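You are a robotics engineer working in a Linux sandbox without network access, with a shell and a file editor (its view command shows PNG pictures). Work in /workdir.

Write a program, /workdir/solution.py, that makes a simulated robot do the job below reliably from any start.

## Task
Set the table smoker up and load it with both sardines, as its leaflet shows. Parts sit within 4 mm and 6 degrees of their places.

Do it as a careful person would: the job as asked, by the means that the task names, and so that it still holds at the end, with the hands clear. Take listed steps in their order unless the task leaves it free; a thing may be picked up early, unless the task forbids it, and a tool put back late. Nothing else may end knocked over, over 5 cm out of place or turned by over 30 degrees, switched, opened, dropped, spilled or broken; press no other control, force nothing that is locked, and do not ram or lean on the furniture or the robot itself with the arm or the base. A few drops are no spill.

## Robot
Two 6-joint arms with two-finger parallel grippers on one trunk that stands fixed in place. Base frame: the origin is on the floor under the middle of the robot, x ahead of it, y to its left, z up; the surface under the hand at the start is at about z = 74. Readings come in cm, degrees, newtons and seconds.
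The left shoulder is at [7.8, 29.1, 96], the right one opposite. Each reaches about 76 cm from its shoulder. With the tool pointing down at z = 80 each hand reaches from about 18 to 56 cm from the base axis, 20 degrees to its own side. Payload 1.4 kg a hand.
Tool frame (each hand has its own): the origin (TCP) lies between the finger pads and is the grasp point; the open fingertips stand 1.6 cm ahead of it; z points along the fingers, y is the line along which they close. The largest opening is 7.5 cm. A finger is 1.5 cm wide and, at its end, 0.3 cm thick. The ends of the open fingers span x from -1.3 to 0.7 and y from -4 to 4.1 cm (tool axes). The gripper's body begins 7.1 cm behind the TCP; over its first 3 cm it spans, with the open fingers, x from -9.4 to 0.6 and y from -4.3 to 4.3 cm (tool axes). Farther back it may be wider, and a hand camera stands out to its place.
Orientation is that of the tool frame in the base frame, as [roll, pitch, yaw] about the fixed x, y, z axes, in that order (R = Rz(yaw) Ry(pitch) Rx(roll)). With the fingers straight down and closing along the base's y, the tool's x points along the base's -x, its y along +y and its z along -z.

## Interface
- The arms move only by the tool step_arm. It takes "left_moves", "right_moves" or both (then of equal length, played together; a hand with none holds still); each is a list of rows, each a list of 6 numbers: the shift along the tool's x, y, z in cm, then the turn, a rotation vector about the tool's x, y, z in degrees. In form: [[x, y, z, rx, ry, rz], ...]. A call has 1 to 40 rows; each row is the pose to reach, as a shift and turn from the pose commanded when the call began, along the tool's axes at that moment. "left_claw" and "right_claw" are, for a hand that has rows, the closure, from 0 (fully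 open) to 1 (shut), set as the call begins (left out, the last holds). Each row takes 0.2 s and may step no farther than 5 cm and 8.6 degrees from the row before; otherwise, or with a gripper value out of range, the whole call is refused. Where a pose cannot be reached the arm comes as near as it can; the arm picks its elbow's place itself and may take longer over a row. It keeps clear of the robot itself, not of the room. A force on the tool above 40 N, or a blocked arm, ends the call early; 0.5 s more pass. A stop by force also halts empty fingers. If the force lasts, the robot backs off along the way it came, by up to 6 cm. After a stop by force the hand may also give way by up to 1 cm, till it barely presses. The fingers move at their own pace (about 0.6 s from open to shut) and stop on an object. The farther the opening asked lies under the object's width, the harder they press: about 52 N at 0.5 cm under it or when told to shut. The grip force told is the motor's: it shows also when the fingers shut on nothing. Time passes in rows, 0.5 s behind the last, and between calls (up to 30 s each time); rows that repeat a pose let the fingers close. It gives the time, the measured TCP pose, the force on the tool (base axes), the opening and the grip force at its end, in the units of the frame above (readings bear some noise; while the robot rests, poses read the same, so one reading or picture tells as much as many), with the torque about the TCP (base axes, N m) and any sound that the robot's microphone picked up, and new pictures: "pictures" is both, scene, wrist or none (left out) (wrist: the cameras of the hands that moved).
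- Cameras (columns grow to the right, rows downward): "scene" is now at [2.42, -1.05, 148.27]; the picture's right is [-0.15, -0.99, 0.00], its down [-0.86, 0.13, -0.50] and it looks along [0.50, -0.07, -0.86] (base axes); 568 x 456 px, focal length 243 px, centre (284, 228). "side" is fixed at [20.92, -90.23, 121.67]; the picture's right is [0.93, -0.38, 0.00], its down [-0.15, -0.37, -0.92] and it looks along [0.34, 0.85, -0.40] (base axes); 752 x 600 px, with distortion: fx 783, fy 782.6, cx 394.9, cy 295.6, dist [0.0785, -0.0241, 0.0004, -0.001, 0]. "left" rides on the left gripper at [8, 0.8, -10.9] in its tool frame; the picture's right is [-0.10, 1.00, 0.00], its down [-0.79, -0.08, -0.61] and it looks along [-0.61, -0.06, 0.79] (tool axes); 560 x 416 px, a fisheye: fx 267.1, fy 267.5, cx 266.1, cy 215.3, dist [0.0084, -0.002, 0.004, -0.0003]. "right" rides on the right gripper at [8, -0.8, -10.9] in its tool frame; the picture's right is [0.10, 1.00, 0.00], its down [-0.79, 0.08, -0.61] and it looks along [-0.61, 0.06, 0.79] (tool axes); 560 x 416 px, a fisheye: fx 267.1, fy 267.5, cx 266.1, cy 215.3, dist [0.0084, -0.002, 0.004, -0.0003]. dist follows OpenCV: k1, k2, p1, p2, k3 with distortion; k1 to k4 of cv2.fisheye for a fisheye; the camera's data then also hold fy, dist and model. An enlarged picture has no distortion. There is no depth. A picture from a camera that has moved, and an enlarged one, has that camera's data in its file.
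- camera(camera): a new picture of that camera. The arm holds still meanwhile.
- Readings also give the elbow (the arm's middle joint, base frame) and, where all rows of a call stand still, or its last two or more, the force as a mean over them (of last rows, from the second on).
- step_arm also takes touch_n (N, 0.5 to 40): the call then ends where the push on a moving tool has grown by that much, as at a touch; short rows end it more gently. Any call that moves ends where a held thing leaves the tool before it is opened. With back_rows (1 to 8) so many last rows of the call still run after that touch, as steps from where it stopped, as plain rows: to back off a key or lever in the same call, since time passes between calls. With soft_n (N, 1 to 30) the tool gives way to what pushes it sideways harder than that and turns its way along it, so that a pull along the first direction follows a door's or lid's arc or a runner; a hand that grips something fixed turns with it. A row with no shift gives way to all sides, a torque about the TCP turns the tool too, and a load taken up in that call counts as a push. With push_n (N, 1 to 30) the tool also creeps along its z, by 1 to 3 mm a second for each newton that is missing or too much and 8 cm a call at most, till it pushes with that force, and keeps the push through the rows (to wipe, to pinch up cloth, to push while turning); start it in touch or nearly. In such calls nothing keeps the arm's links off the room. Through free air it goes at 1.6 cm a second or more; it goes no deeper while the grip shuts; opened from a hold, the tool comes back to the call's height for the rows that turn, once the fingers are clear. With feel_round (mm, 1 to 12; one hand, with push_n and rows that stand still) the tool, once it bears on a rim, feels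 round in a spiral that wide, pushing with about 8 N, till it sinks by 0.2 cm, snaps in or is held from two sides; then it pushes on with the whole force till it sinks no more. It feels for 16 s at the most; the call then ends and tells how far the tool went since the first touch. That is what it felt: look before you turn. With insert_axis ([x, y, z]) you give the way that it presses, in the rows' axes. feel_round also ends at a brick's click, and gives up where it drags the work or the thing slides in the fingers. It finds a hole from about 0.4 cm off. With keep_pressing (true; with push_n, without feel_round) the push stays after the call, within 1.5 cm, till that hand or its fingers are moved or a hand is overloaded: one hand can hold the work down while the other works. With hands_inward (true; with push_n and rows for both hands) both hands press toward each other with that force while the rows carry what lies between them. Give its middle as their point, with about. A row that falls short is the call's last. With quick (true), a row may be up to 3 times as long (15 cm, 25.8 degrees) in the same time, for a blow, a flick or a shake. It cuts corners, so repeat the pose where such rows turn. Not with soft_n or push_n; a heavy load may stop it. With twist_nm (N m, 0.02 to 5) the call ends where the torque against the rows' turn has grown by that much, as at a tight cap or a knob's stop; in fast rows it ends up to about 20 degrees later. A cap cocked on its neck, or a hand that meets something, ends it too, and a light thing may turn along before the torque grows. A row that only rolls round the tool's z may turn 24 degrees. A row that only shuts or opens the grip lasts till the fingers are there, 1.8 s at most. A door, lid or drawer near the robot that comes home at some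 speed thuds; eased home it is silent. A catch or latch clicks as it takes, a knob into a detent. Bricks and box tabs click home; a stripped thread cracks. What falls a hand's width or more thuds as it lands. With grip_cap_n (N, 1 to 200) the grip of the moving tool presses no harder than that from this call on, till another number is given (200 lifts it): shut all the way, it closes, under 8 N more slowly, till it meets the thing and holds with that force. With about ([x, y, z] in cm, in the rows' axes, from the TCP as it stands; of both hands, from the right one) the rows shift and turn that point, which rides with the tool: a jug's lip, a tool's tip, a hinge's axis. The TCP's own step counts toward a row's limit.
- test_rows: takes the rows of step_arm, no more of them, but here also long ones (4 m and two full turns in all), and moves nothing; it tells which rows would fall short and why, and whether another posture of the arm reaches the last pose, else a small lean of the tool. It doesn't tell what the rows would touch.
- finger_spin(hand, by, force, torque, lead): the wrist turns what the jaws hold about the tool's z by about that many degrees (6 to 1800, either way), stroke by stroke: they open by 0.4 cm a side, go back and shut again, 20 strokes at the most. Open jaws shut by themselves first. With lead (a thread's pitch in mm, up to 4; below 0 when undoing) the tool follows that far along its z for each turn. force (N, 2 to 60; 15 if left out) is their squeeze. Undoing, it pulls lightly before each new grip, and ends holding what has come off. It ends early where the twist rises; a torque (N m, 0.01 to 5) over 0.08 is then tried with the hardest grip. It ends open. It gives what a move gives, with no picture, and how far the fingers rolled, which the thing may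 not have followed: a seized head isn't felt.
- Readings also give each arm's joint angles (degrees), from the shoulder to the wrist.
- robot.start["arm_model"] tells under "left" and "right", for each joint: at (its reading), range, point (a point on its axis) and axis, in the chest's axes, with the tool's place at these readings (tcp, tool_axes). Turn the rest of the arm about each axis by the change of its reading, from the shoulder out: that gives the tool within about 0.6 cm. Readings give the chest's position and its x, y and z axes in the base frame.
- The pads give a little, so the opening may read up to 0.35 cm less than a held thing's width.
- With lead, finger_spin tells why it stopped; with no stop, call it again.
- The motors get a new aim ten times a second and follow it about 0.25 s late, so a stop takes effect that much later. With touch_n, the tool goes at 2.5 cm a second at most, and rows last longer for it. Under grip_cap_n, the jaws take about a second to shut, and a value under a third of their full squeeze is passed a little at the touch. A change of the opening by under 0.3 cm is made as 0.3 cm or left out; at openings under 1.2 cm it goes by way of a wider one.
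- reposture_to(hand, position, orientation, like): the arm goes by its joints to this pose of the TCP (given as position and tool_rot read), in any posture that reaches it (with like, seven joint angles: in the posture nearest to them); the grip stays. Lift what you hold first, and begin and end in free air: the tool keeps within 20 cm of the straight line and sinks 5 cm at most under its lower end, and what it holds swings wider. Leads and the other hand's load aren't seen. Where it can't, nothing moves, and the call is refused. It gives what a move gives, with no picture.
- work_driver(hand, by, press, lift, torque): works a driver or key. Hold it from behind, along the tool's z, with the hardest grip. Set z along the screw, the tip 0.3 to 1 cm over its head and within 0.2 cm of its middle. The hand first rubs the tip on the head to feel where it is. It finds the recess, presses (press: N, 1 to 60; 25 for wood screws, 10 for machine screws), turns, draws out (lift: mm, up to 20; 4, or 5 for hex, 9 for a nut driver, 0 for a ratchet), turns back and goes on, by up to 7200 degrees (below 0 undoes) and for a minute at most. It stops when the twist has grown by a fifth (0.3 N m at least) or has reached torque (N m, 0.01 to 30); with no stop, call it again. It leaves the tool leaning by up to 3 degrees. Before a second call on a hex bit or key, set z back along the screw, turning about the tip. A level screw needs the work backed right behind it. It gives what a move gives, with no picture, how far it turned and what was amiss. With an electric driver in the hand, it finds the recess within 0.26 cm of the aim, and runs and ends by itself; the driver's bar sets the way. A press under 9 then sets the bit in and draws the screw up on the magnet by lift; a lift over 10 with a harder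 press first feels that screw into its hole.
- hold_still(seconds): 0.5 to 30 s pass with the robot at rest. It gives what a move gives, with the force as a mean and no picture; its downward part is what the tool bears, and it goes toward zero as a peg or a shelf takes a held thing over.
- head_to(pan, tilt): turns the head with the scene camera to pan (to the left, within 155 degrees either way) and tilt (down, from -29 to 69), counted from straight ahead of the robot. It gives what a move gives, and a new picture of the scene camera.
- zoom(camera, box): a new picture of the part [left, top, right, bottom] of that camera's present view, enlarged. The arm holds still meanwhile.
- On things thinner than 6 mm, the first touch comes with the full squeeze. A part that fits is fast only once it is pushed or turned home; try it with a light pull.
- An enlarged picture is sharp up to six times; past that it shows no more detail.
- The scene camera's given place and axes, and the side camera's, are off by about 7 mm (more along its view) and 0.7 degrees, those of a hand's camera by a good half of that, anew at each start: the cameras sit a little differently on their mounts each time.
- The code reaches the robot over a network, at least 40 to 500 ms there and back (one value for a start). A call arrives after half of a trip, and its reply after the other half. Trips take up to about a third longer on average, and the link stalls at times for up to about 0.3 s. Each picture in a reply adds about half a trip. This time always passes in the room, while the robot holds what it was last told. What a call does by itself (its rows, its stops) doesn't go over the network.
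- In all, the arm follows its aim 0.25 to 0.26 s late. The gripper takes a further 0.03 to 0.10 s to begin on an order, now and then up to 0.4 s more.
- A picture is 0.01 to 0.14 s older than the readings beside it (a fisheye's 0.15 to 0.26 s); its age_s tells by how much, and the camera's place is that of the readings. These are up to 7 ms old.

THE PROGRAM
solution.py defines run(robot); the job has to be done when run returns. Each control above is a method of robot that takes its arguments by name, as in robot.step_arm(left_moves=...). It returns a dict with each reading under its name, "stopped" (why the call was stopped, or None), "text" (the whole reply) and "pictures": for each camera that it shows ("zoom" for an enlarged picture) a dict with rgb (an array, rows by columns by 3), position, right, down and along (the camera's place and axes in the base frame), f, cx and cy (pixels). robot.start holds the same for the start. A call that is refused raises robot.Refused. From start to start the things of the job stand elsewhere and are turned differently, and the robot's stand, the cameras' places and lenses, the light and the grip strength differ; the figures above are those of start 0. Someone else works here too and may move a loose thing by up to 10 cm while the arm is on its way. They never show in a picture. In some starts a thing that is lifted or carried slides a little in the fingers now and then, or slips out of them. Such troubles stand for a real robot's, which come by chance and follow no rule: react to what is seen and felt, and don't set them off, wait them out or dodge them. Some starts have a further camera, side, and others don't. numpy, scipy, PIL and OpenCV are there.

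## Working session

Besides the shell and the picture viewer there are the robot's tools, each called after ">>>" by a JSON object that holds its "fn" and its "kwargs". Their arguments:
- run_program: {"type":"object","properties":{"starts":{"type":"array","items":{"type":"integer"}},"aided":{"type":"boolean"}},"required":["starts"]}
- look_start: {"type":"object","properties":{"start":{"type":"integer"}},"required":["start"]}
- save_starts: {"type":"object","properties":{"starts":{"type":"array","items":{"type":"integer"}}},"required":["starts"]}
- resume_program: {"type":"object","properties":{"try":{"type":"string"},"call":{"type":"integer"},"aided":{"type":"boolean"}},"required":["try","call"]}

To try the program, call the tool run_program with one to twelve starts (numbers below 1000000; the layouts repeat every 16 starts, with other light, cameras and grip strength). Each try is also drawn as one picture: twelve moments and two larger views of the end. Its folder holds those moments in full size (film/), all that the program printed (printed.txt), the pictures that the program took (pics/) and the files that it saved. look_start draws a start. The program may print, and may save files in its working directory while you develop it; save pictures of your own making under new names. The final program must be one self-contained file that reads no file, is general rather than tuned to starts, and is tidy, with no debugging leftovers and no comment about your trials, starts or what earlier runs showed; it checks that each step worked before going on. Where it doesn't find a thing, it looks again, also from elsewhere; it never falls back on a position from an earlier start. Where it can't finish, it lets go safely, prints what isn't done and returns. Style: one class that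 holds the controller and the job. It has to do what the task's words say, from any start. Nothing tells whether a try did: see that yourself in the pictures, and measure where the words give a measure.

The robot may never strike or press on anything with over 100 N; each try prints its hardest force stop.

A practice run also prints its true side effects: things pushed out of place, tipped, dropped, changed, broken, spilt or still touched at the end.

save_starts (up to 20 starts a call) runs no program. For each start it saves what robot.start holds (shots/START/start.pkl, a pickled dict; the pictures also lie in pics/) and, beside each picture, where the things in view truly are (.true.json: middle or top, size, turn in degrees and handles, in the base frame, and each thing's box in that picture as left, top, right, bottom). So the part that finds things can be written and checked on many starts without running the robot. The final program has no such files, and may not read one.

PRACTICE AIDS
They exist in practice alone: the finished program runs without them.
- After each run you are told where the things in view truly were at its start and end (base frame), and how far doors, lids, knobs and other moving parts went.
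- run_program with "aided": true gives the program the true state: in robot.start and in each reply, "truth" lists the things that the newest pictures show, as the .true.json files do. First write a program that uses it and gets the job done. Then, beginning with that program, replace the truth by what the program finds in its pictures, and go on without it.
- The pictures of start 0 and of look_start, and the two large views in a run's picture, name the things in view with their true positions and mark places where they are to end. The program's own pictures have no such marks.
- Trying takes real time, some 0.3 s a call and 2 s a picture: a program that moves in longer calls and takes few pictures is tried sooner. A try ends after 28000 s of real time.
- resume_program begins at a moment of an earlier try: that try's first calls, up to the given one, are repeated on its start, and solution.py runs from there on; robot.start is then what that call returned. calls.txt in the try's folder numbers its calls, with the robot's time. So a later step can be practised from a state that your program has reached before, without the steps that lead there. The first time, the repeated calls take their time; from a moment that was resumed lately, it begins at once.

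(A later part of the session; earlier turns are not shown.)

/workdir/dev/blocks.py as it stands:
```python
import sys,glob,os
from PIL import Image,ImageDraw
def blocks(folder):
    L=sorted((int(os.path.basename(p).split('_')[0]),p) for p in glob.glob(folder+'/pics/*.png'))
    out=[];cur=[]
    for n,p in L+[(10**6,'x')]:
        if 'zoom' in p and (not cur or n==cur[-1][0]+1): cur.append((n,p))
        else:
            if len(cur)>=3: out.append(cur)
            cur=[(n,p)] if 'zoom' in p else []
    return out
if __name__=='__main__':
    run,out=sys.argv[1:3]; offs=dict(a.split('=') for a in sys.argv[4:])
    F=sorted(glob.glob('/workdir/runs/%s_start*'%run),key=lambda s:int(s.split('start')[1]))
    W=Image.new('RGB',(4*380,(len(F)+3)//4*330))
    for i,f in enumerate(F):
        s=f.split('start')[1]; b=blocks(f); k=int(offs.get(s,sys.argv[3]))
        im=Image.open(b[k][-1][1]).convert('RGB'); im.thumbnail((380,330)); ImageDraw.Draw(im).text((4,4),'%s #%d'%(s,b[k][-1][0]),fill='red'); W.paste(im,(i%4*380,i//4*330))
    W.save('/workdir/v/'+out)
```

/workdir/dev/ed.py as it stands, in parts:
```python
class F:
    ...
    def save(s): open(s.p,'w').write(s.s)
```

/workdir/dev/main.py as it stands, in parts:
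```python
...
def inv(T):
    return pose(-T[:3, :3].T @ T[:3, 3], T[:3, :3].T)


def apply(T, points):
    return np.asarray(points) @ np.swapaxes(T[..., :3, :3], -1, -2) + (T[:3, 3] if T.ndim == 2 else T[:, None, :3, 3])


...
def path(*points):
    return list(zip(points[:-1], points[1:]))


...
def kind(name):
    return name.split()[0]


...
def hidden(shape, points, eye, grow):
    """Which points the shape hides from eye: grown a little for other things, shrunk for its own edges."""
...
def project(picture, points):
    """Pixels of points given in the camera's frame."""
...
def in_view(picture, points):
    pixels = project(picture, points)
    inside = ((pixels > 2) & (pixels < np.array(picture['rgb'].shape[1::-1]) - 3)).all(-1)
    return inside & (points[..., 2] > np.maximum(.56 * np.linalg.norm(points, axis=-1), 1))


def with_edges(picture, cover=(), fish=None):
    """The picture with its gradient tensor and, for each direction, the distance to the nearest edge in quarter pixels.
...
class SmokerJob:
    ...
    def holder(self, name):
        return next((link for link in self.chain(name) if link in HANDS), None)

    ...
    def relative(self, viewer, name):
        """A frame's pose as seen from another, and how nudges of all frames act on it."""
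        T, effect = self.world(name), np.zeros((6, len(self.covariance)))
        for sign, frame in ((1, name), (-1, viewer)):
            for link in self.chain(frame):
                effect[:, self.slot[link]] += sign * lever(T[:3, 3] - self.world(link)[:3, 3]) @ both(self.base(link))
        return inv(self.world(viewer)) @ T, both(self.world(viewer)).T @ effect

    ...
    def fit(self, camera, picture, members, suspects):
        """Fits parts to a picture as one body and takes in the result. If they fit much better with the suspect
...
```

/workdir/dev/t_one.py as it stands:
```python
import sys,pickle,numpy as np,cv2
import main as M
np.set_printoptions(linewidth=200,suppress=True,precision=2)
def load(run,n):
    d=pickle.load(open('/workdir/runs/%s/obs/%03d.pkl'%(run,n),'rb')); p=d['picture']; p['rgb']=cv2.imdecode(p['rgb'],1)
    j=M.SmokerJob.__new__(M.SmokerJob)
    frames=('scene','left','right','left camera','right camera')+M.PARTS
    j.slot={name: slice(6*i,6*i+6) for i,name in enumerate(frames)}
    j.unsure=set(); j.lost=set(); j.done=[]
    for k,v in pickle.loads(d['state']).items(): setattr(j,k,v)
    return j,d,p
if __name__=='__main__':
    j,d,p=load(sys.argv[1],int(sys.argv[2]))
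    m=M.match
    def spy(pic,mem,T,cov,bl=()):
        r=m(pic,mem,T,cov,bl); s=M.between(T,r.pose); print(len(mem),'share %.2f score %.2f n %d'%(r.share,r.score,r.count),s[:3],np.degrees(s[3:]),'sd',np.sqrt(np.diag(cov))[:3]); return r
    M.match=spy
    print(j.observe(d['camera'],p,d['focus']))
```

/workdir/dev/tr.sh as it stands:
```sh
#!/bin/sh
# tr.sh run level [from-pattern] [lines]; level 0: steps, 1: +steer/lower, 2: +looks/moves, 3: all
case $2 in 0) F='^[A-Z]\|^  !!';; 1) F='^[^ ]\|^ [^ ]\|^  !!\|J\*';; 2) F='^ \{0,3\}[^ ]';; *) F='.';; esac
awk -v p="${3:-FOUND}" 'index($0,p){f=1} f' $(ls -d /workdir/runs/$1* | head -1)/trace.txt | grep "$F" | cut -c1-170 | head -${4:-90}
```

>>> {"fn": "run_program", "kwargs": {"starts": [120,121,122,124,125,126,127,139,155,137,138,141], "aided": true}}

```text
start 120: the program ran to its end; ended at 1065 s after 632 calls; force stops 0; side effects: none; picture: runs/039_start120/film.png
truly, at the start (base frame, cm): smoker stand middle [50.9, 3.8, 77.7], turned -94.0 degrees; spirit burner middle [35.7, -9.0, 75.8], turned -126.0 degrees; smoke pan middle [53.0, 26.9, 77.9], turned -93.0 degrees; wood chip cup middle [51.7, -12.7, 75.0], turned -82.0 degrees; drip plate middle [52.2, -23.5, 75.7], turned 6.0 degrees; wire rack middle [31.2, -26.6, 75.5], turned -120.0 degrees; sardine middle [29.1, 6.3, 75.2], turned -91.0 degrees; sardine middle [34.7, 6.2, 75.2], turned -91.0 degrees; smoker lid middle [36.8, 27.3, 75.9], turned -90.0 degrees; sardine tray middle [31.9, 6.2, 74.4], turned -91.0 degrees; wall clamp middle [32.4, -43.3, 76.5], turned 0.0 degrees; end wall middle [37.2, -44.0, 78.5], turned -90.0 degrees
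truly, at the end (base frame, cm): smoker stand middle [46.6, 3.8, 77.7], turned -95.0 degrees; spirit burner middle [46.5, 3.9, 76.4], turned -65.0 degrees; smoke pan middle [46.6, 3.8, 84.1], turned -95.0 degrees; wood chip cup middle [46.7, 3.8, 81.6], turned -102.0 degrees; drip plate middle [46.5, 3.8, 82.3], turned 85.0 degrees; wire rack middle [46.7, 3.9, 85.7], turned -95.0 degrees; sardine middle [49.4, 3.5, 85.4], turned -96.0 degrees; sardine middle [43.8, 4.0, 85.4], turned -94.0 degrees; smoker lid middle [46.6, 3.7, 89.2], turned -95.0 degrees; wall clamp middle [32.4, -43.3, 76.5], turned 0.0 degrees; end wall middle [37.2, -44.0, 78.5], turned -90.0 degrees; wall clamp middle [32.4, -53.7, 76.5], turned 0.0 degrees; long wall middle [42.0, -48.5, 78.5], turned -90.0 degrees; end wall middle [37.2, -53.0, 78.5], turned -90.0 degrees; draining rack middle [39.6, -48.5, 75.0], turned -90.0 degrees; long wall middle [46.8, -48.5, 78.5], turned -90.0 degrees
done 8 looks 266 real 1430 [(1059, 'The smoker is set up and loaded.')]

start 121: the program ran to its end; ended at 1315 s after 701 calls; force stops 0; side effects: none; picture: runs/039_start121/film.png
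truly, at the start (base frame, cm): smoker stand middle [58.1, 1.2, 77.7], turned 97.0 degrees; spirit burner middle [45.1, -7.8, 75.8], turned -102.0 degrees; smoke pan middle [58.0, 28.6, 77.9], turned -94.0 degrees; wood chip cup middle [36.2, -7.9, 75.0], turned 71.0 degrees; drip plate middle [59.9, -22.4, 75.7], turned -3.0 degrees; wire rack middle [42.8, -24.7, 75.5], turned -85.0 degrees; sardine middle [37.6, 5.9, 75.2], turned -84.0 degrees; sardine middle [43.2, 6.4, 75.2], turned -84.0 degrees; smoker lid middle [39.8, 29.5, 75.9], turned -173.0 degrees; sardine tray middle [40.4, 6.2, 74.4], turned -84.0 degrees; wall clamp middle [42.4, -43.3, 76.5], turned 0.0 degrees; end wall middle [47.2, -44.0, 78.5], turned -90.0 degrees
truly, at the end (base frame, cm): smoker stand middle [52.7, -6.4, 77.7], turned 39.0 degrees; spirit burner middle [52.7, -6.4, 76.4], turned -149.0 degrees; smoke pan middle [52.8, -6.4, 84.1], turned -141.0 degrees; wood chip cup middle [52.8, -6.4, 81.6], turned 111.0 degrees; drip plate middle [52.9, -6.2, 82.3], turned 39.0 degrees; wire rack middle [53.0, -6.4, 85.7], turned -141.0 degrees; sardine middle [54.6, -8.6, 85.4], turned -141.0 degrees; sardine middle [51.0, -4.2, 85.4], turned -141.0 degrees; smoker lid middle [52.8, -6.5, 89.2], turned 39.0 degrees; wall clamp middle [42.4, -43.3, 76.5], turned 0.0 degrees; end wall middle [47.2, -44.0, 78.5], turned -90.0 degrees; wall clamp middle [42.4, -53.7, 76.5], turned 0.0 degrees; end wall middle [47.2, -53.0, 78.5], turned -90.0 degrees; long wall middle [52.0, -48.5, 78.5], turned -90.0 degrees; draining rack middle [49.6, -48.5, 75.0], turned -90.0 degrees; long wall middle [56.8, -48.5, 78.5], turned -90.0 degrees
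done 8 looks 306 real 1582 [(57, 'left  8 (left hand): held thing left tool; com'), (108, 'left  6 (left hand): held thing left tool; com'), (255, 'left  22 (left hand): arm was blocked; command'), (406, 'put pan'), (1023, 'put sardine 2'), (1039, 'left  6 (left hand): held thing left tool; com'), (1186, 'reseat sardine 2'), (1308, 'The smoker is set up and loaded.')]

start 122: the program ran to its end; ended at 1235 s after 748 calls; force stops 0; side effects: none; picture: runs/039_start122/film.png
truly, at the start (base frame, cm): smoker stand middle [59.7, -6.7, 77.7], turned -91.0 degrees; spirit burner middle [46.1, -17.8, 75.8], turned -91.0 degrees; smoke pan middle [59.8, 18.3, 77.9], turned -78.0 degrees; wood chip cup middle [37.5, -17.5, 75.0], turned -79.0 degrees; drip plate middle [57.5, -34.7, 75.7], turned -44.0 degrees; wire rack middle [38.7, -30.8, 75.5], turned -88.0 degrees; sardine middle [36.4, -2.8, 75.2], turned -95.0 degrees; sardine middle [42.0, -3.3, 75.2], turned -95.0 degrees; smoker lid middle [41.8, 17.8, 75.9], turned -104.0 degrees; sardine tray middle [39.2, -3.1, 74.4], turned -95.0 degrees
truly, at the end (base frame, cm): smoker stand middle [53.7, -18.3, 77.7], turned 163.0 degrees; spirit burner middle [53.6, -18.3, 76.4], turned -107.0 degrees; smoke pan middle [53.6, -18.3, 84.1], turned 163.0 degrees; wood chip cup middle [53.6, -18.3, 81.6], turned 155.0 degrees; drip plate middle [53.9, -18.2, 82.3], turned -17.0 degrees; wire rack middle [53.7, -18.4, 85.7], turned -17.0 degrees; sardine middle [54.5, -15.7, 85.4], turned 163.0 degrees; sardine middle [52.9, -21.0, 85.4], turned 163.0 degrees; smoker lid middle [53.6, -18.2, 89.2], turned 163.0 degrees; wall clamp middle [42.4, -53.3, 76.5], turned 0.0 degrees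; end wall middle [47.2, -54.0, 78.5], turned -90.0 degrees; wall clamp middle [42.4, -63.7, 76.5], turned 0.0 degrees; end wall middle [47.2, -63.0, 78.5], turned -90.0 degrees; long wall middle [52.0, -58.5, 78.5], turned -90.0 degrees; draining rack middle [49.6, -58.5, 75.0], turned -90.0 degrees; long wall middle [56.8, -58.5, 78.5], turned -90.0 degrees
done 8 looks 304 real 1539 [(244, 'put pan'), (452, 'reseat pan'), (659, 'right  13 (right hand): held thing left tool; '), (1194, 'reseat lid'), (1229, 'The smoker is set up and loaded.')]

start 124: the program ran to its end; ended at 891 s after 552 calls; force stops 0; side effects: none; picture: runs/039_start124/film.png
truly, at the start (base frame, cm): smoker stand middle [55.0, -5.6, 77.7], turned -99.0 degrees; spirit burner middle [41.8, -15.8, 75.8], turned -71.0 degrees; smoke pan middle [53.1, 23.1, 77.9], turned -73.0 degrees; wood chip cup middle [32.6, -17.0, 75.0], turned -137.0 degrees; drip plate middle [62.9, -29.6, 75.7], turned -110.0 degrees; wire rack middle [42.0, -32.1, 75.5], turned -93.0 degrees; sardine middle [34.2, 1.5, 75.2], turned -92.0 degrees; sardine middle [39.8, 1.3, 75.2], turned -92.0 degrees; smoker lid middle [33.6, 24.1, 75.9], turned -72.0 degrees; sardine tray middle [37.0, 1.4, 74.4], turned -92.0 degrees; wall clamp middle [37.4, -48.3, 76.5], turned 0.0 degrees; end wall middle [42.2, -49.0, 78.5], turned -90.0 degrees
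truly, at the end (base frame, cm): smoker stand middle [49.5, -11.4, 77.7], turned -98.0 degrees; spirit burner middle [49.4, -11.4, 76.4], turned -50.0 degrees; smoke pan middle [49.5, -11.5, 84.1], turned -98.0 degrees; wood chip cup middle [49.6, -11.4, 81.6], turned -84.0 degrees; drip plate middle [49.4, -11.5, 82.3], turned -98.0 degrees; wire rack middle [49.7, -11.5, 85.7], turned -98.0 degrees; sardine middle [52.4, -11.9, 85.4], turned -98.0 degrees; sardine middle [46.8, -11.1, 85.4], turned -98.0 degrees; smoker lid middle [49.6, -11.4, 89.2], turned -98.0 degrees; wall clamp middle [37.4, -48.3, 76.5], turned 0.0 degrees; end wall middle [42.2, -49.0, 78.5], turned -90.0 degrees; wall clamp middle [37.4, -58.7, 76.5], turned 0.0 degrees; long wall middle [47.0, -53.5, 78.5], turned -90.0 degrees; end wall middle [42.2, -58.0, 78.5], turned -90.0 degrees; draining rack middle [44.6, -53.5, 75.0], turned -90.0 degrees; long wall middle [51.8, -53.5, 78.5], turned -90.0 degrees
done 8 looks 241 real 1222 [(784, 'reseat sardine 2'), (886, 'The smoker is set up and loaded.')]

start 125: the program ran to its end; ended at 887 s after 542 calls; force stops 0; side effects: none; picture: runs/039_start125/film.png
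truly, at the start (base frame, cm): smoker stand middle [52.0, 4.6, 77.7], turned -98.0 degrees; spirit burner middle [48.1, -12.6, 75.8], turned 22.0 degrees; smoke pan middle [51.3, 29.4, 77.9], turned -86.0 degrees; wood chip cup middle [29.2, -7.1, 75.0], turned -95.0 degrees; drip plate middle [63.0, -30.8, 75.7], turned -72.0 degrees; wire rack middle [36.1, -23.5, 75.5], turned -84.0 degrees; sardine middle [32.4, 5.9, 75.2], turned -90.0 degrees; sardine middle [38.0, 5.9, 75.2], turned -90.0 degrees; smoker lid middle [35.5, 26.5, 75.9], turned -91.0 degrees; sardine tray middle [35.2, 5.9, 74.4], turned -90.0 degrees; table smoker leaflet middle [75.9, 14.3, 87.3], turned -97.0 degrees; wall clamp middle [37.4, -43.3, 76.5], turned 0.0 degrees
truly, at the end (base frame, cm): smoker stand middle [48.0, -4.6, 77.7], turned -114.0 degrees; spirit burner middle [47.9, -4.6, 76.4], turned 89.0 degrees; smoke pan middle [48.0, -4.7, 84.1], turned -114.0 degrees; wood chip cup middle [48.1, -4.7, 81.6], turned 165.0 degrees; drip plate middle [48.1, -4.7, 82.3], turned -114.0 degrees; wire rack middle [47.9, -4.5, 85.7], turned -114.0 degrees; sardine middle [45.4, -3.6, 85.4], turned -115.0 degrees; sardine middle [50.6, -5.7, 85.4], turned -115.0 degrees; smoker lid middle [48.1, -4.7, 89.2], turned -114.0 degrees; wall clamp middle [37.4, -43.3, 76.5], turned 0.0 degrees; end wall middle [42.2, -44.0, 78.5], turned -90.0 degrees; wall clamp middle [37.4, -53.7, 76.5], turned 0.0 degrees; end wall middle [42.2, -53.0, 78.5], turned -90.0 degrees; long wall middle [47.0, -48.5, 78.5], turned -90.0 degrees; draining rack middle [44.6, -48.5, 75.0], turned -90.0 degrees; long wall middle [51.8, -48.5, 78.5], turned -90.0 degrees
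done 8 looks 230 real 1226 [(777, 'lid is not where it was'), (882, 'The smoker is set up and loaded.')]

start 126: the program ran to its end; ended at 909 s after 479 calls; force stops 0; side effects: none; picture: runs/039_start126/film.png
truly, at the start (base frame, cm): smoker stand middle [52.0, -6.0, 77.7], turned -84.0 degrees; spirit burner middle [40.6, -16.3, 75.8], turned -90.0 degrees; smoke pan middle [55.3, 18.1, 77.9], turned -79.0 degrees; wood chip cup middle [33.3, -21.1, 75.0], turned 170.0 degrees; drip plate middle [55.0, -25.6, 75.7], turned 171.0 degrees; wire rack middle [34.9, -35.8, 75.5], turned -25.0 degrees; sardine middle [32.1, -2.1, 75.2], turned -90.0 degrees; sardine middle [37.7, -2.1, 75.2], turned -90.0 degrees; smoker lid middle [35.3, 17.3, 75.9], turned -89.0 degrees; sardine tray middle [34.9, -2.1, 74.4], turned -90.0 degrees; wall clamp middle [37.4, -53.3, 76.5], turned 0.0 degrees
truly, at the end (base frame, cm): smoker stand middle [50.0, -5.7, 77.7], turned -97.0 degrees; spirit burner middle [49.9, -5.7, 76.4], turned -66.0 degrees; smoke pan middle [50.0, -5.8, 84.1], turned -97.0 degrees; wood chip cup middle [50.0, -5.8, 81.6], turned -122.0 degrees; drip plate middle [50.1, -5.8, 82.3], turned -97.0 degrees; wire rack middle [50.0, -5.7, 85.7], turned 83.0 degrees; sardine middle [52.8, -6.1, 85.4], turned -97.0 degrees; sardine middle [47.2, -5.5, 85.4], turned -98.0 degrees; smoker lid middle [50.1, -5.8, 89.2], turned -97.0 degrees; wall clamp middle [37.4, -53.3, 76.5], turned 0.0 degrees; end wall middle [42.2, -54.0, 78.5], turned -90.0 degrees; long wall middle [47.0, -58.5, 78.5], turned -90.0 degrees; wall clamp middle [37.4, -63.7, 76.5], turned 0.0 degrees; end wall middle [42.2, -63.0, 78.5], turned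 -90.0 degrees; draining rack middle [44.6, -58.5, 75.0], turned -90.0 degrees; long wall middle [51.8, -58.5, 78.5], turned -90.0 degrees
done 8 looks 203 real 1163 [(902, 'The smoker is set up and loaded.')]

start 127: the program ran to its end; ended at 885 s after 538 calls; force stops 0; side effects: none; picture: runs/039_start127/film.png
truly, at the start (base frame, cm): smoker stand middle [54.2, 1.4, 77.7], turned -180.0 degrees; spirit burner middle [43.1, -11.6, 75.8], turned 19.0 degrees; smoke pan middle [52.1, 24.0, 77.9], turned -92.0 degrees; wood chip cup middle [31.8, -11.0, 75.0], turned 33.0 degrees; drip plate middle [54.1, -24.6, 75.7], turned -82.0 degrees; wire rack middle [36.2, -29.5, 75.5], turned -65.0 degrees; sardine middle [29.6, 5.5, 75.2], turned -90.0 degrees; sardine middle [35.2, 5.5, 75.2], turned -90.0 degrees; smoker lid middle [33.9, 25.5, 75.9], turned -93.0 degrees; wall clamp middle [37.4, -48.3, 76.5], turned 0.0 degrees; end wall middle [42.2, -49.0, 78.5], turned -90.0 degrees; wall clamp middle [37.4, -58.7, 76.5], turned 0.0 degrees; sardine tray middle [32.4, 5.5, 74.4], turned -90.0 degrees; end wall middle [42.2, -58.0, 78.5], turned -90.0 degrees; long wall middle [47.0, -53.5, 78.5], turned -90.0 degrees; draining rack middle [44.6, -53.5, 75.0], turned -90.0 degrees
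truly, at the end (base frame, cm): smoker stand middle [45.5, -6.4, 77.7], turned -105.0 degrees; spirit burner middle [45.5, -6.3, 76.4], turned 109.0 degrees; smoke pan middle [45.4, -6.4, 84.1], turned -105.0 degrees; wood chip cup middle [45.5, -6.4, 81.6], turned -101.0 degrees; drip plate middle [45.3, -6.5, 82.3], turned -105.0 degrees; wire rack middle [45.4, -6.4, 85.7], turned 75.0 degrees; sardine middle [48.1, -7.2, 85.4], turned -105.0 degrees; sardine middle [42.8, -5.7, 85.4], turned -107.0 degrees; smoker lid middle [45.4, -6.5, 89.2], turned -105.0 degrees; wall clamp middle [37.4, -48.3, 76.5], turned 0.0 degrees; end wall middle [42.2, -49.0, 78.5], turned -90.0 degrees; wall clamp middle [37.4, -58.7, 76.5], turned 0.0 degrees; long wall middle [47.0, -53.5, 78.5], turned -90.0 degrees; end wall middle [42.2, -58.0, 78.5], turned -90.0 degrees; draining rack middle [44.6, -53.5, 75.0], turned -90.0 degrees; long wall middle [51.8, -53.5, 78.5], turned -90.0 degrees
done 8 looks 233 real 1228 [(881, 'The smoker is set up and loaded.')]

start 139: the program ran to its end; ended at 1658 s after 932 calls; force stops 0; side effects: none; picture: runs/039_start139/film.png
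truly, at the start (base frame, cm): smoker stand middle [62.3, -0.5, 77.7], turned -87.0 degrees; spirit burner middle [46.4, -11.7, 75.8], turned -91.0 degrees; smoke pan middle [54.7, 23.9, 77.9], turned -93.0 degrees; wood chip cup middle [37.2, -12.9, 75.0], turned -75.0 degrees; drip plate middle [61.6, -24.4, 75.7], turned -89.0 degrees; wire rack middle [39.7, -28.8, 75.5], turned -82.0 degrees; sardine middle [42.1, 1.9, 75.2], turned -84.0 degrees; sardine middle [47.6, 2.4, 75.2], turned -84.0 degrees; smoker lid middle [38.5, 22.5, 75.9], turned -83.0 degrees; sardine tray middle [44.8, 2.2, 74.4], turned -84.0 degrees; wall clamp middle [42.4, -48.3, 76.5], turned 0.0 degrees; end wall middle [47.2, -49.0, 78.5], turned -90.0 degrees
truly, at the end (base frame, cm): smoker stand middle [57.2, -14.2, 77.7], turned -171.0 degrees; spirit burner middle [57.1, -14.1, 76.4], turned 177.0 degrees; smoke pan middle [57.2, -14.1, 84.1], turned -171.0 degrees; wood chip cup middle [57.1, -14.2, 81.6], turned -96.0 degrees; drip plate middle [57.3, -14.0, 82.3], turned -171.0 degrees; wire rack middle [57.2, -14.1, 85.7], turned 9.0 degrees; sardine middle [57.8, -16.9, 85.4], turned -171.0 degrees; sardine middle [56.7, -11.5, 85.4], turned -172.0 degrees; smoker lid middle [57.2, -14.2, 89.2], turned -172.0 degrees; wall clamp middle [42.4, -48.3, 76.5], turned 0.0 degrees; end wall middle [47.2, -49.0, 78.5], turned -90.0 degrees; wall clamp middle [42.4, -58.7, 76.5], turned 0.0 degrees; end wall middle [47.2, -58.0, 78.5], turned -90.0 degrees; long wall middle [52.0, -53.5, 78.5], turned -90.0 degrees; draining rack middle [49.6, -53.5, 75.0], turned -90.0 degrees; long wall middle [56.8, -53.5, 78.5], turned -90.0 degrees
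done 8 looks 393 real 1896 [(55, 'right  7 (right hand): held thing left tool; c'), (99, 'right  10 (right hand): held thing left tool; '), (246, 'put plate'), (333, 'left  17 (left hand): arm was blocked; command'), (485, 'put pan'), (820, 'reseat pan'), (1322, 'reseat sardine 1'), (1388, 'put sardine 2'), (1651, 'The smoker is set up and loaded.')]

start 155: the program ran to its end; ended at 1595 s after 950 calls; force stops 0; side effects: none; picture: runs/039_start155/film.png
truly, at the start (base frame, cm): smoker stand middle [62.3, -0.5, 77.7], turned -87.0 degrees; spirit burner middle [46.4, -11.7, 75.8], turned -91.0 degrees; smoke pan middle [54.7, 23.9, 77.9], turned -93.0 degrees; wood chip cup middle [37.2, -12.9, 75.0], turned -75.0 degrees; drip plate middle [61.6, -24.4, 75.7], turned -89.0 degrees; wire rack middle [39.7, -28.8, 75.5], turned -82.0 degrees; sardine middle [42.1, 1.9, 75.2], turned -84.0 degrees; sardine middle [47.6, 2.4, 75.2], turned -84.0 degrees; smoker lid middle [38.5, 22.5, 75.9], turned -83.0 degrees; wall clamp middle [42.4, -48.3, 76.5], turned 0.0 degrees; end wall middle [47.2, -49.0, 78.5], turned -90.0 degrees; wall clamp middle [42.4, -58.7, 76.5], turned 0.0 degrees; sardine tray middle [44.8, 2.2, 74.4], turned -84.0 degrees; end wall middle [47.2, -58.0, 78.5], turned -90.0 degrees; long wall middle [52.0, -53.5, 78.5], turned -90.0 degrees; draining rack middle [49.6, -53.5, 75.0], turned -90.0 degrees
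truly, at the end (base frame, cm): smoker stand middle [57.0, -12.5, 77.7], turned -169.0 degrees; spirit burner middle [57.0, -12.4, 76.4], turned -138.0 degrees; smoke pan middle [57.1, -12.4, 84.1], turned 11.0 degrees; wood chip cup middle [57.1, -12.4, 81.6], turned -18.0 degrees; drip plate middle [57.1, -12.3, 82.3], turned 12.0 degrees; wire rack middle [57.0, -12.6, 85.7], turned 11.0 degrees; sardine middle [56.6, -9.7, 85.4], turned -169.0 degrees; sardine middle [57.6, -15.1, 85.4], turned -169.0 degrees; smoker lid middle [57.0, -12.5, 89.2], turned -169.0 degrees; wall clamp middle [42.4, -48.3, 76.5], turned 0.0 degrees; end wall middle [47.2, -49.0, 78.5], turned -90.0 degrees; wall clamp middle [42.4, -58.7, 76.5], turned 0.0 degrees; end wall middle [47.2, -58.0, 78.5], turned -90.0 degrees; long wall middle [52.0, -53.5, 78.5], turned -90.0 degrees; draining rack middle [49.6, -53.5, 75.0], turned -90.0 degrees; long wall middle [56.8, -53.5, 78.5], turned -90.0 degrees
done 8 looks 390 real 2005 [(148, 'put plate'), (233, 'left  16 (left hand): arm was blocked; command'), (390, 'put pan'), (538, 'left hand does not get where it should'), (552, 'put pan'), (1239, 'put sardine 1'), (1388, 'reseat sardine 1'), (1589, 'The smoker is set up and loaded.')]

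start 137: the program ran to its end; ended at 1097 s after 675 calls; force stops 0; side effects: none; picture: runs/039_start137/film.png
truly, at the start (base frame, cm): smoker stand middle [58.1, 1.3, 77.7], turned 97.0 degrees; spirit burner middle [45.1, -7.8, 75.8], turned -102.0 degrees; smoke pan middle [58.0, 28.6, 77.9], turned -94.0 degrees; wood chip cup middle [36.2, -7.9, 75.0], turned 71.0 degrees; drip plate middle [59.9, -22.4, 75.7], turned -3.0 degrees; wire rack middle [42.8, -24.7, 75.5], turned -85.0 degrees; sardine middle [37.6, 5.9, 75.2], turned -84.0 degrees; sardine middle [43.2, 6.5, 75.2], turned -84.0 degrees; smoker lid middle [39.8, 29.5, 75.9], turned -173.0 degrees; wall clamp middle [42.4, -43.3, 76.5], turned 0.0 degrees; wall clamp middle [42.4, -53.7, 76.5], turned 0.0 degrees; end wall middle [47.2, -44.0, 78.5], turned -90.0 degrees; end wall middle [47.2, -53.0, 78.5], turned -90.0 degrees; long wall middle [52.0, -48.5, 78.5], turned -90.0 degrees; draining rack middle [49.6, -48.5, 75.0], turned -90.0 degrees; sardine tray middle [40.4, 6.2, 74.4], turned -84.0 degrees
truly, at the end (base frame, cm): smoker stand middle [52.4, -7.0, 77.7], turned 39.0 degrees; spirit burner middle [52.4, -6.9, 76.4], turned -93.0 degrees; smoke pan middle [52.4, -6.9, 84.1], turned -141.0 degrees; wood chip cup middle [52.5, -6.9, 81.6], turned 20.0 degrees; drip plate middle [52.4, -6.8, 82.3], turned 39.0 degrees; wire rack middle [52.5, -6.8, 85.7], turned -141.0 degrees; sardine middle [50.7, -4.8, 85.4], turned -141.0 degrees; sardine middle [54.4, -9.2, 85.3], turned -141.0 degrees; smoker lid middle [52.4, -7.1, 89.2], turned 39.0 degrees; wall clamp middle [42.4, -43.3, 76.5], turned 0.0 degrees; end wall middle [47.2, -44.0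, 78.5], turned -90.0 degrees; wall clamp middle [42.4, -53.7, 76.5], turned 0.0 degrees; end wall middle [47.2, -53.0, 78.5], turned -90.0 degrees; long wall middle [52.0, -48.5, 78.5], turned -90.0 degrees; draining rack middle [49.6, -48.5, 75.0], turned -90.0 degrees; long wall middle [56.8, -48.5, 78.5], turned -90.0 degrees
done 8 looks 290 real 1538 [(131, 'stand is not in hand as it was'), (263, 'put pan'), (525, 'plate is not where it was'), (736, 'left  10 (left hand): held thing left tool; co'), (794, 'put sardine 1'), (1092, 'The smoker is set up and loaded.')]

start 138: the program ran to its end; ended at 1132 s after 656 calls; force stops 0; side effects: none; picture: runs/039_start138/film.png
truly, at the start (base frame, cm): smoker stand middle [59.7, -6.7, 77.7], turned -91.0 degrees; spirit burner middle [46.1, -17.8, 75.8], turned -91.0 degrees; smoke pan middle [59.8, 18.3, 77.9], turned -78.0 degrees; wood chip cup middle [37.5, -17.5, 75.0], turned -79.0 degrees; drip plate middle [57.5, -34.7, 75.7], turned -44.0 degrees; wire rack middle [38.7, -30.8, 75.5], turned -88.0 degrees; sardine middle [36.4, -2.8, 75.2], turned -95.0 degrees; sardine middle [42.0, -3.3, 75.2], turned -95.0 degrees; smoker lid middle [41.8, 17.8, 75.9], turned -104.0 degrees; wall clamp middle [42.4, -53.3, 76.5], turned 0.0 degrees; sardine tray middle [39.2, -3.1, 74.4], turned -95.0 degrees; end wall middle [47.2, -54.0, 78.5], turned -90.0 degrees; wall clamp middle [42.4, -63.7, 76.5], turned 0.0 degrees; end wall middle [47.2, -63.0, 78.5], turned -90.0 degrees; long wall middle [52.0, -58.5, 78.5], turned -90.0 degrees; draining rack middle [49.6, -58.5, 75.0], turned -90.0 degrees
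truly, at the end (base frame, cm): smoker stand middle [53.7, -18.5, 77.7], turned 164.0 degrees; spirit burner middle [53.7, -18.4, 76.4], turned -106.0 degrees; smoke pan middle [53.8, -18.4, 84.1], turned 164.0 degrees; wood chip cup middle [53.8, -18.4, 81.6], turned 158.0 degrees; drip plate middle [54.0, -18.4, 82.3], turned -16.0 degrees; wire rack middle [53.9, -18.5, 85.7], turned -16.0 degrees; sardine middle [54.6, -15.7, 85.4], turned 164.0 degrees; sardine middle [53.0, -21.1, 85.4], turned 164.0 degrees; smoker lid middle [53.9, -18.3, 89.2], turned 164.0 degrees; wall clamp middle [42.4, -53.3, 76.5], turned 0.0 degrees; end wall middle [47.2, -54.0, 78.5], turned -90.0 degrees; wall clamp middle [42.4, -63.7, 76.5], turned 0.0 degrees; end wall middle [47.2, -63.0, 78.5], turned -90.0 degrees; long wall middle [52.0, -58.5, 78.5], turned -90.0 degrees; draining rack middle [49.6, -58.5, 75.0], turned -90.0 degrees; long wall middle [56.8, -58.5, 78.5], turned -90.0 degrees
done 8 looks 282 real 1475 [(180, 'right  7 (right hand): held thing left tool; c'), (237, 'put pan'), (424, 'reseat pan'), (1079, 'reseat lid'), (1126, 'The smoker is set up and loaded.')]

start 141: the program ran to its end; ended at 1058 s after 531 calls; force stops 0; side effects: none; picture: runs/039_start141/film.png
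truly, at the start (base frame, cm): smoker stand middle [52.0, 4.6, 77.7], turned -98.0 degrees; spirit burner middle [48.1, -12.6, 75.8], turned 22.0 degrees; smoke pan middle [51.3, 29.4, 77.9], turned -86.0 degrees; wood chip cup middle [29.2, -7.1, 75.0], turned -95.0 degrees; drip plate middle [63.0, -30.8, 75.7], turned -72.0 degrees; wire rack middle [36.1, -23.5, 75.5], turned -84.0 degrees; sardine middle [32.4, 5.9, 75.2], turned -90.0 degrees; sardine middle [38.0, 5.9, 75.2], turned -90.0 degrees; smoker lid middle [35.5, 26.5, 75.9], turned -91.0 degrees; sardine tray middle [35.2, 5.9, 74.4], turned -90.0 degrees; wall clamp middle [37.4, -43.3, 76.5], turned 0.0 degrees; end wall middle [42.2, -44.0, 78.5], turned -90.0 degrees
truly, at the end (base frame, cm): smoker stand middle [48.0, -4.7, 77.7], turned -114.0 degrees; spirit burner middle [47.9, -4.7, 76.4], turned 103.0 degrees; smoke pan middle [48.0, -4.7, 84.1], turned -114.0 degrees; wood chip cup middle [48.0, -4.7, 81.6], turned 180.0 degrees; drip plate middle [48.1, -4.8, 82.3], turned -114.0 degrees; wire rack middle [47.8, -4.8, 85.7], turned -114.0 degrees; sardine middle [50.6, -5.8, 85.4], turned -113.0 degrees; sardine middle [45.5, -3.5, 85.4], turned -114.0 degrees; smoker lid middle [48.0, -4.9, 89.2], turned -114.0 degrees; wall clamp middle [37.4, -43.3, 76.5], turned 0.0 degrees; end wall middle [42.2, -44.0, 78.5], turned -90.0 degrees; wall clamp middle [37.4, -53.7, 76.5], turned 0.0 degrees; end wall middle [42.2, -53.0, 78.5], turned -90.0 degrees; long wall middle [47.0, -48.5, 78.5], turned -90.0 degrees; draining rack middle [44.6, -48.5, 75.0], turned -90.0 degrees; long wall middle [51.8, -48.5, 78.5], turned -90.0 degrees
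done 8 looks 240 real 1350 [(1050, 'The smoker is set up and loaded.')]
```

```bash
cd /workdir; sh dev/tr.sh 039_start137 0 "SEATED rack" 22 | cut -c1-150; for s in 121 139 155; do echo == $s; grep -B7 "arm was blocked" runs/039_start$s/trace.txt | grep -v "^   #" | cut -c1-150; done; python3 - <<'E'
import sys; sys.path.insert(0,'dev')
from blocks import *
b=blocks('runs/039_start137')
W=Image.new('RGB',(4*380,310))
for i,k in enumerate((-5,-4,-3,-2)):
    im=Image.open(b[k][-1][1]).convert('RGB'); im.thumbnail((380,310)); ImageDraw.Draw(im).text((4,4),'#%d'%(b[k][-1][0]),fill='red'); W.paste(im,(i%4*380,0))
W.save('v/m.png')
E
```

```text
SEATED rack [.09 .03 .07 .11] true [0.1 0.0 0.0 1.0 0.0] err[-.07 .03 .03 -.89]
PICK sardine 1 left lean 15 [-1.3 0.0 1.9] side 96 t=705
DROP sardine 1 from 78.2 [43.3 6.3 73.6]
TROUBLE the left hand was stopped: stopped in row 10 (left hand): the held thing left the tool; th
FOUND sar[42 6]-64 missing 
PICK sardine 1 left lean 15 [-1.3 0.0 1.9] side 115 t=749
PUT sardine 1 [36.0 -12.0 74.0] -80
PICK sardine 1 right lean 25 [0.1 0.0 1.9] side -81 t=827
SEAT sardine 1 far [54.1 -9.3 84.7] strain 0.0
SEATED sardine 1 [.12 .00 .17 1.84] true [0.1 -2.9 -0.1 0.0 167.0] err[-.05 -.02 .11 -1.84]
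PICK sardine 2 right lean 25 [-0.9 0.0 1.9] side -84 t=905
SEAT sardine 2 far [50.6 -4.9 84.6] strain 0.0
SEATED sardine 2 [.02 .02 .08 .13] true [0.0 2.7 0.0 0.0 0.0] err[-.00 .10 .01 .13]
PICK lid left lean 45 [-0.1 -0.3 3.3] side -99 t=983
SEAT lid far [52.4 -7.1 87.3] strain 0.1
SEATED lid [.12 .01 .29 .31] true [-0.1 -0.2 0.1 0.0 0.0] err[.06 .05 -.04 -.31]
TROUBLE The smoker is set up and loaded.
END
== 121
  grip left 0.0 -> 6.16 49.9
  move l 9 dq [-0.0 -1.0 -0.3 1.4 0.0 -0.0] qerr [0.1 0.7 0.1 -1.1 0.3 -0.1] err [.20 .07 -.54] F [8 -5 -9]
  move l 14 dq [-0.8 -6.7 12.4 -10.4 -9.1 12.1] qerr [0.7 1.3 -0.3 -1.6 4.1 -3.0] err [1.17 1.26 -.56] F [10 -6 -9]
TROUBLE the left hand was stopped: stopped in row 22 (left hand): the arm was blocked; the command
== 139
  move l 14 dq [0.4 -3.6 6.7 -7.7 -10.7 13.1] qerr [0.9 1.4 -1.2 0.3 3.6 -3.8] err [.90 1.52 -.63] F [12 -7 -7]
  move l 10 dq [-2.8 4.8 -12.1 6.9 -3.2 2.8] qerr [1.3 -0.2 0.9 1.7 -0.9 0.7] err [-.09 1.67 -.83] F [-8 10 -9]
TROUBLE the left hand was stopped: stopped in row 17 (left hand): the arm was blocked; the command
== 155
  move l 14 dq [0.7 -3.7 6.9 -7.4 -10.4 12.5] qerr [0.4 1.2 -0.9 -0.1 4.0 -3.8] err [.71 1.17 -.53] F [7 -5 -7]
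  move l 10 dq [-2.7 5.9 -13.8 7.6 -2.9 2.5] qerr [1.4 -0.4 1.2 1.1 -1.3 1.6] err [.07 1.59 -.63] F [-10 13 -9]
TROUBLE the left hand was stopped: stopped in row 16 (left hand): the arm was blocked; the command
```

View /workdir/v/m.png

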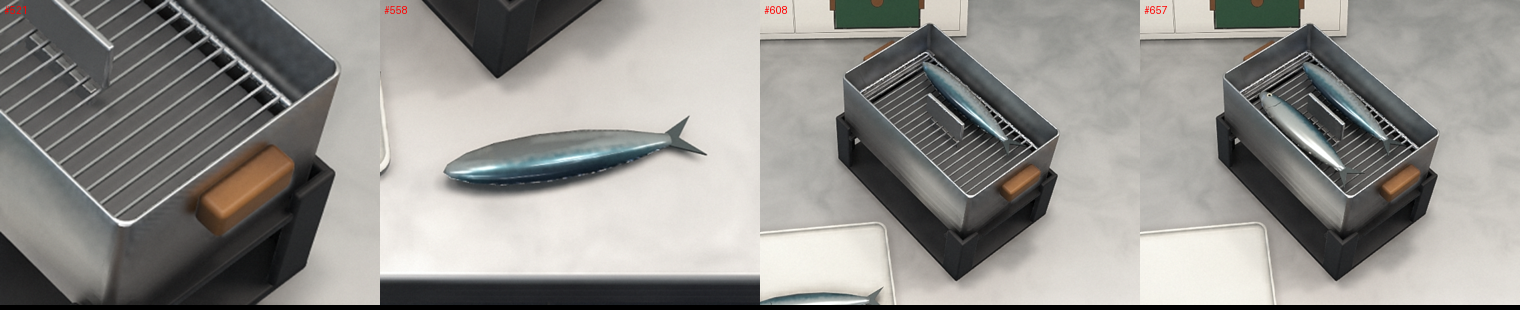

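```bash
cd /workdir/dev; cat > t_teal.py <<'E'
import sys,glob,os,pickle,numpy as np,cv2
import main as M
from t_one import load
from main import *
def teal(picture,T,blockers):
    out=[]
    light=np.log(cv2.blur(picture['rgb'],(3,3))+30.)
    t=light[...,1:].mean(2)-light[...,0]
    for y in (-.95,-.7,-.4,0,.4,.7,.95):
        pts=np.array([(x,y,.75+.78*np.sqrt(1-(y/1.3)**2)) for x in np.arange(-4,1.6,.25)])
        ok=in_view(picture,apply(T,pts))
        for shape,B,m in blockers: ok&=~hidden(shape,apply(inv(B)@T,pts),inv(B)[:3,3],m)
        if ok.sum()<10: out.append(np.nan); continue
        u,v=project(picture,apply(T,pts[ok])).round().astype(int).T
        out.append(np.median(t[v,u]))
    return out
res=[]
runs=sorted(glob.glob('/workdir/runs/03[689]_start*'))[int(sys.argv[1])::2]
for r in runs:
    run=os.path.basename(r)
    for line in open(r+'/trace.txt'):
        w=line.split()
        if len(w)>2 and w[0][0]=='#' and w[1]=='s' and ('sar*' in line or 'sarJ*' in line):
            n=int(w[0][1:]); j,d,p=load(run,n)
            for name in d['focus']:
                if kind(name)=='sardine' and not j.holder(name):
                    got=[]
                    m=M.match
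                    def spy(pic,mem,T,cov,bl=()):
                        x=m(pic,mem,T,cov,bl); got.append((x,bl)); return x
                    M.match=spy
                    sh=j.fit('scene',with_edges(p),[name],[name]); M.match=m
                    if sh is None: continue
                    T=j.relative('scene',name)[0]
                    res.append((run,n,name,sh,j.parent[name],inv(T)[:3,3],teal(p,T,got[0][1])))
pickle.dump(res,open('/tmp/teal%s.pkl'%sys.argv[1],'wb'))
E
export OMP_NUM_THREADS=1; (python3 t_teal.py 0 & python3 t_teal.py 1; wait) 2>&1 | tail -3; python3 - <<'E'
import pickle,numpy as np
np.set_printoptions(linewidth=200,suppress=True,precision=2)
R=pickle.load(open('/tmp/teal0.pkl','rb'))+pickle.load(open('/tmp/teal1.pkl','rb'))
print(len(R))
A=np.array([r[-1] for r in R]); 
for k in (0,1,2):
    d=A[:,6-k]-A[:,k]; print(k,np.isnan(d).sum(),np.nanpercentile(d,[0,1,2,3,5,25,50,95,100]))
d=A[:,5]-A[:,1]
for i in np.argsort(np.nan_to_num(d,nan=9))[:12]: r=R[i]; print(r[0],r[1],r[2],'%.2f'%r[3],r[4],r[5].round(0),A[i],'%.2f'%d[i])
E
```

```text
0Traceback (most recent call last):
  File "<stdin>", line 7, in <module>
IndexError: too many indices for array: array is 1-dimensional, but 2 were indexed
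```

```bash
cd /workdir; ls; wc -l src/*.py dev/main.py solution_037_ok.py; cat dev/t_teal.py; cat dev/t_one.py
```

```text
dev
mont.py
pics
runs
shots
solution.py
solution_037_ok.py
src
src_bak10
src_bak11
src_bak12
src_bak3
src_bak4
src_bak5
src_bak6
src_bak7
src_bak8
src_bak9
start0
truth.py
v
   156 src/p1_geometry.py
   212 src/p2_shapes.py
   235 src/p3_vision.py
   386 src/p4_plan.py
   930 src/p5_job.py
  1919 dev/main.py
  1917 solution_037_ok.py
  5755 total
import sys,glob,os,pickle,numpy as np,cv2
import main as M
from t_one import load
from main import *
def teal(picture,T,blockers):
    out=[]
    light=np.log(cv2.blur(picture['rgb'],(3,3))+30.)
    t=light[...,1:].mean(2)-light[...,0]
    for y in (-.95,-.7,-.4,0,.4,.7,.95):
        pts=np.array([(x,y,.75+.78*np.sqrt(1-(y/1.3)**2)) for x in np.arange(-4,1.6,.25)])
        ok=in_view(picture,apply(T,pts))
        for shape,B,m in blockers: ok&=~hidden(shape,apply(inv(B)@T,pts),inv(B)[:3,3],m)
        if ok.sum()<10: out.append(np.nan); continue
        u,v=project(picture,apply(T,pts[ok])).round().astype(int).T
        out.append(np.median(t[v,u]))
    return out
res=[]
runs=sorted(glob.glob('/workdir/runs/03[689]_start*'))[int(sys.argv[1])::2]
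for r in runs:
    run=os.path.basename(r)
    for line in open(r+'/trace.txt'):
        w=line.split()
        if len(w)>2 and w[0][0]=='#' and w[1]=='s' and ('sar*' in line or 'sarJ*' in line):
            n=int(w[0][1:]); j,d,p=load(run,n)
            for name in d['focus']:
                if kind(name)=='sardine' and not j.holder(name):
                    got=[]
                    m=M.match
                    def spy(pic,mem,T,cov,bl=()):
                        x=m(pic,mem,T,cov,bl); got.append((x,bl)); return x
                    M.match=spy
                    sh=j.fit('scene',with_edges(p),[name],[name]); M.match=m
                    if sh is None: continue
                    T=j.relative('scene',name)[0]
                    res.append((run,n,name,sh,j.parent[name],inv(T)[:3,3],teal(p,T,got[0][1])))
pickle.dump(res,open('/tmp/teal%s.pkl'%sys.argv[1],'wb'))
import sys,pickle,numpy as np,cv2
import main as M
np.set_printoptions(linewidth=200,suppress=True,precision=2)
def load(run,n):
    d=pickle.load(open('/workdir/runs/%s/obs/%03d.pkl'%(run,n),'rb')); p=d['picture']; p['rgb']=cv2.imdecode(p['rgb'],1)
    j=M.SmokerJob.__new__(M.SmokerJob)
    frames=('scene','left','right','left camera','right camera')+M.PARTS
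    j.slot={name: slice(6*i,6*i+6) for i,name in enumerate(frames)}
    j.unsure=set(); j.lost=set(); j.done=[]
    for k,v in pickle.loads(d['state']).items(): setattr(j,k,v)
    return j,d,p
if __name__=='__main__':
    j,d,p=load(sys.argv[1],int(sys.argv[2]))
    m=M.match
    def spy(pic,mem,T,cov,bl=()):
        r=m(pic,mem,T,cov,bl); s=M.between(T,r.pose); print(len(mem),'share %.2f score %.2f n %d'%(r.share,r.score,r.count),s[:3],np.degrees(s[3:]),'sd',np.sqrt(np.diag(cov))[:3]); return r
    M.match=spy
    print(j.observe(d['camera'],p,d['focus']))
```

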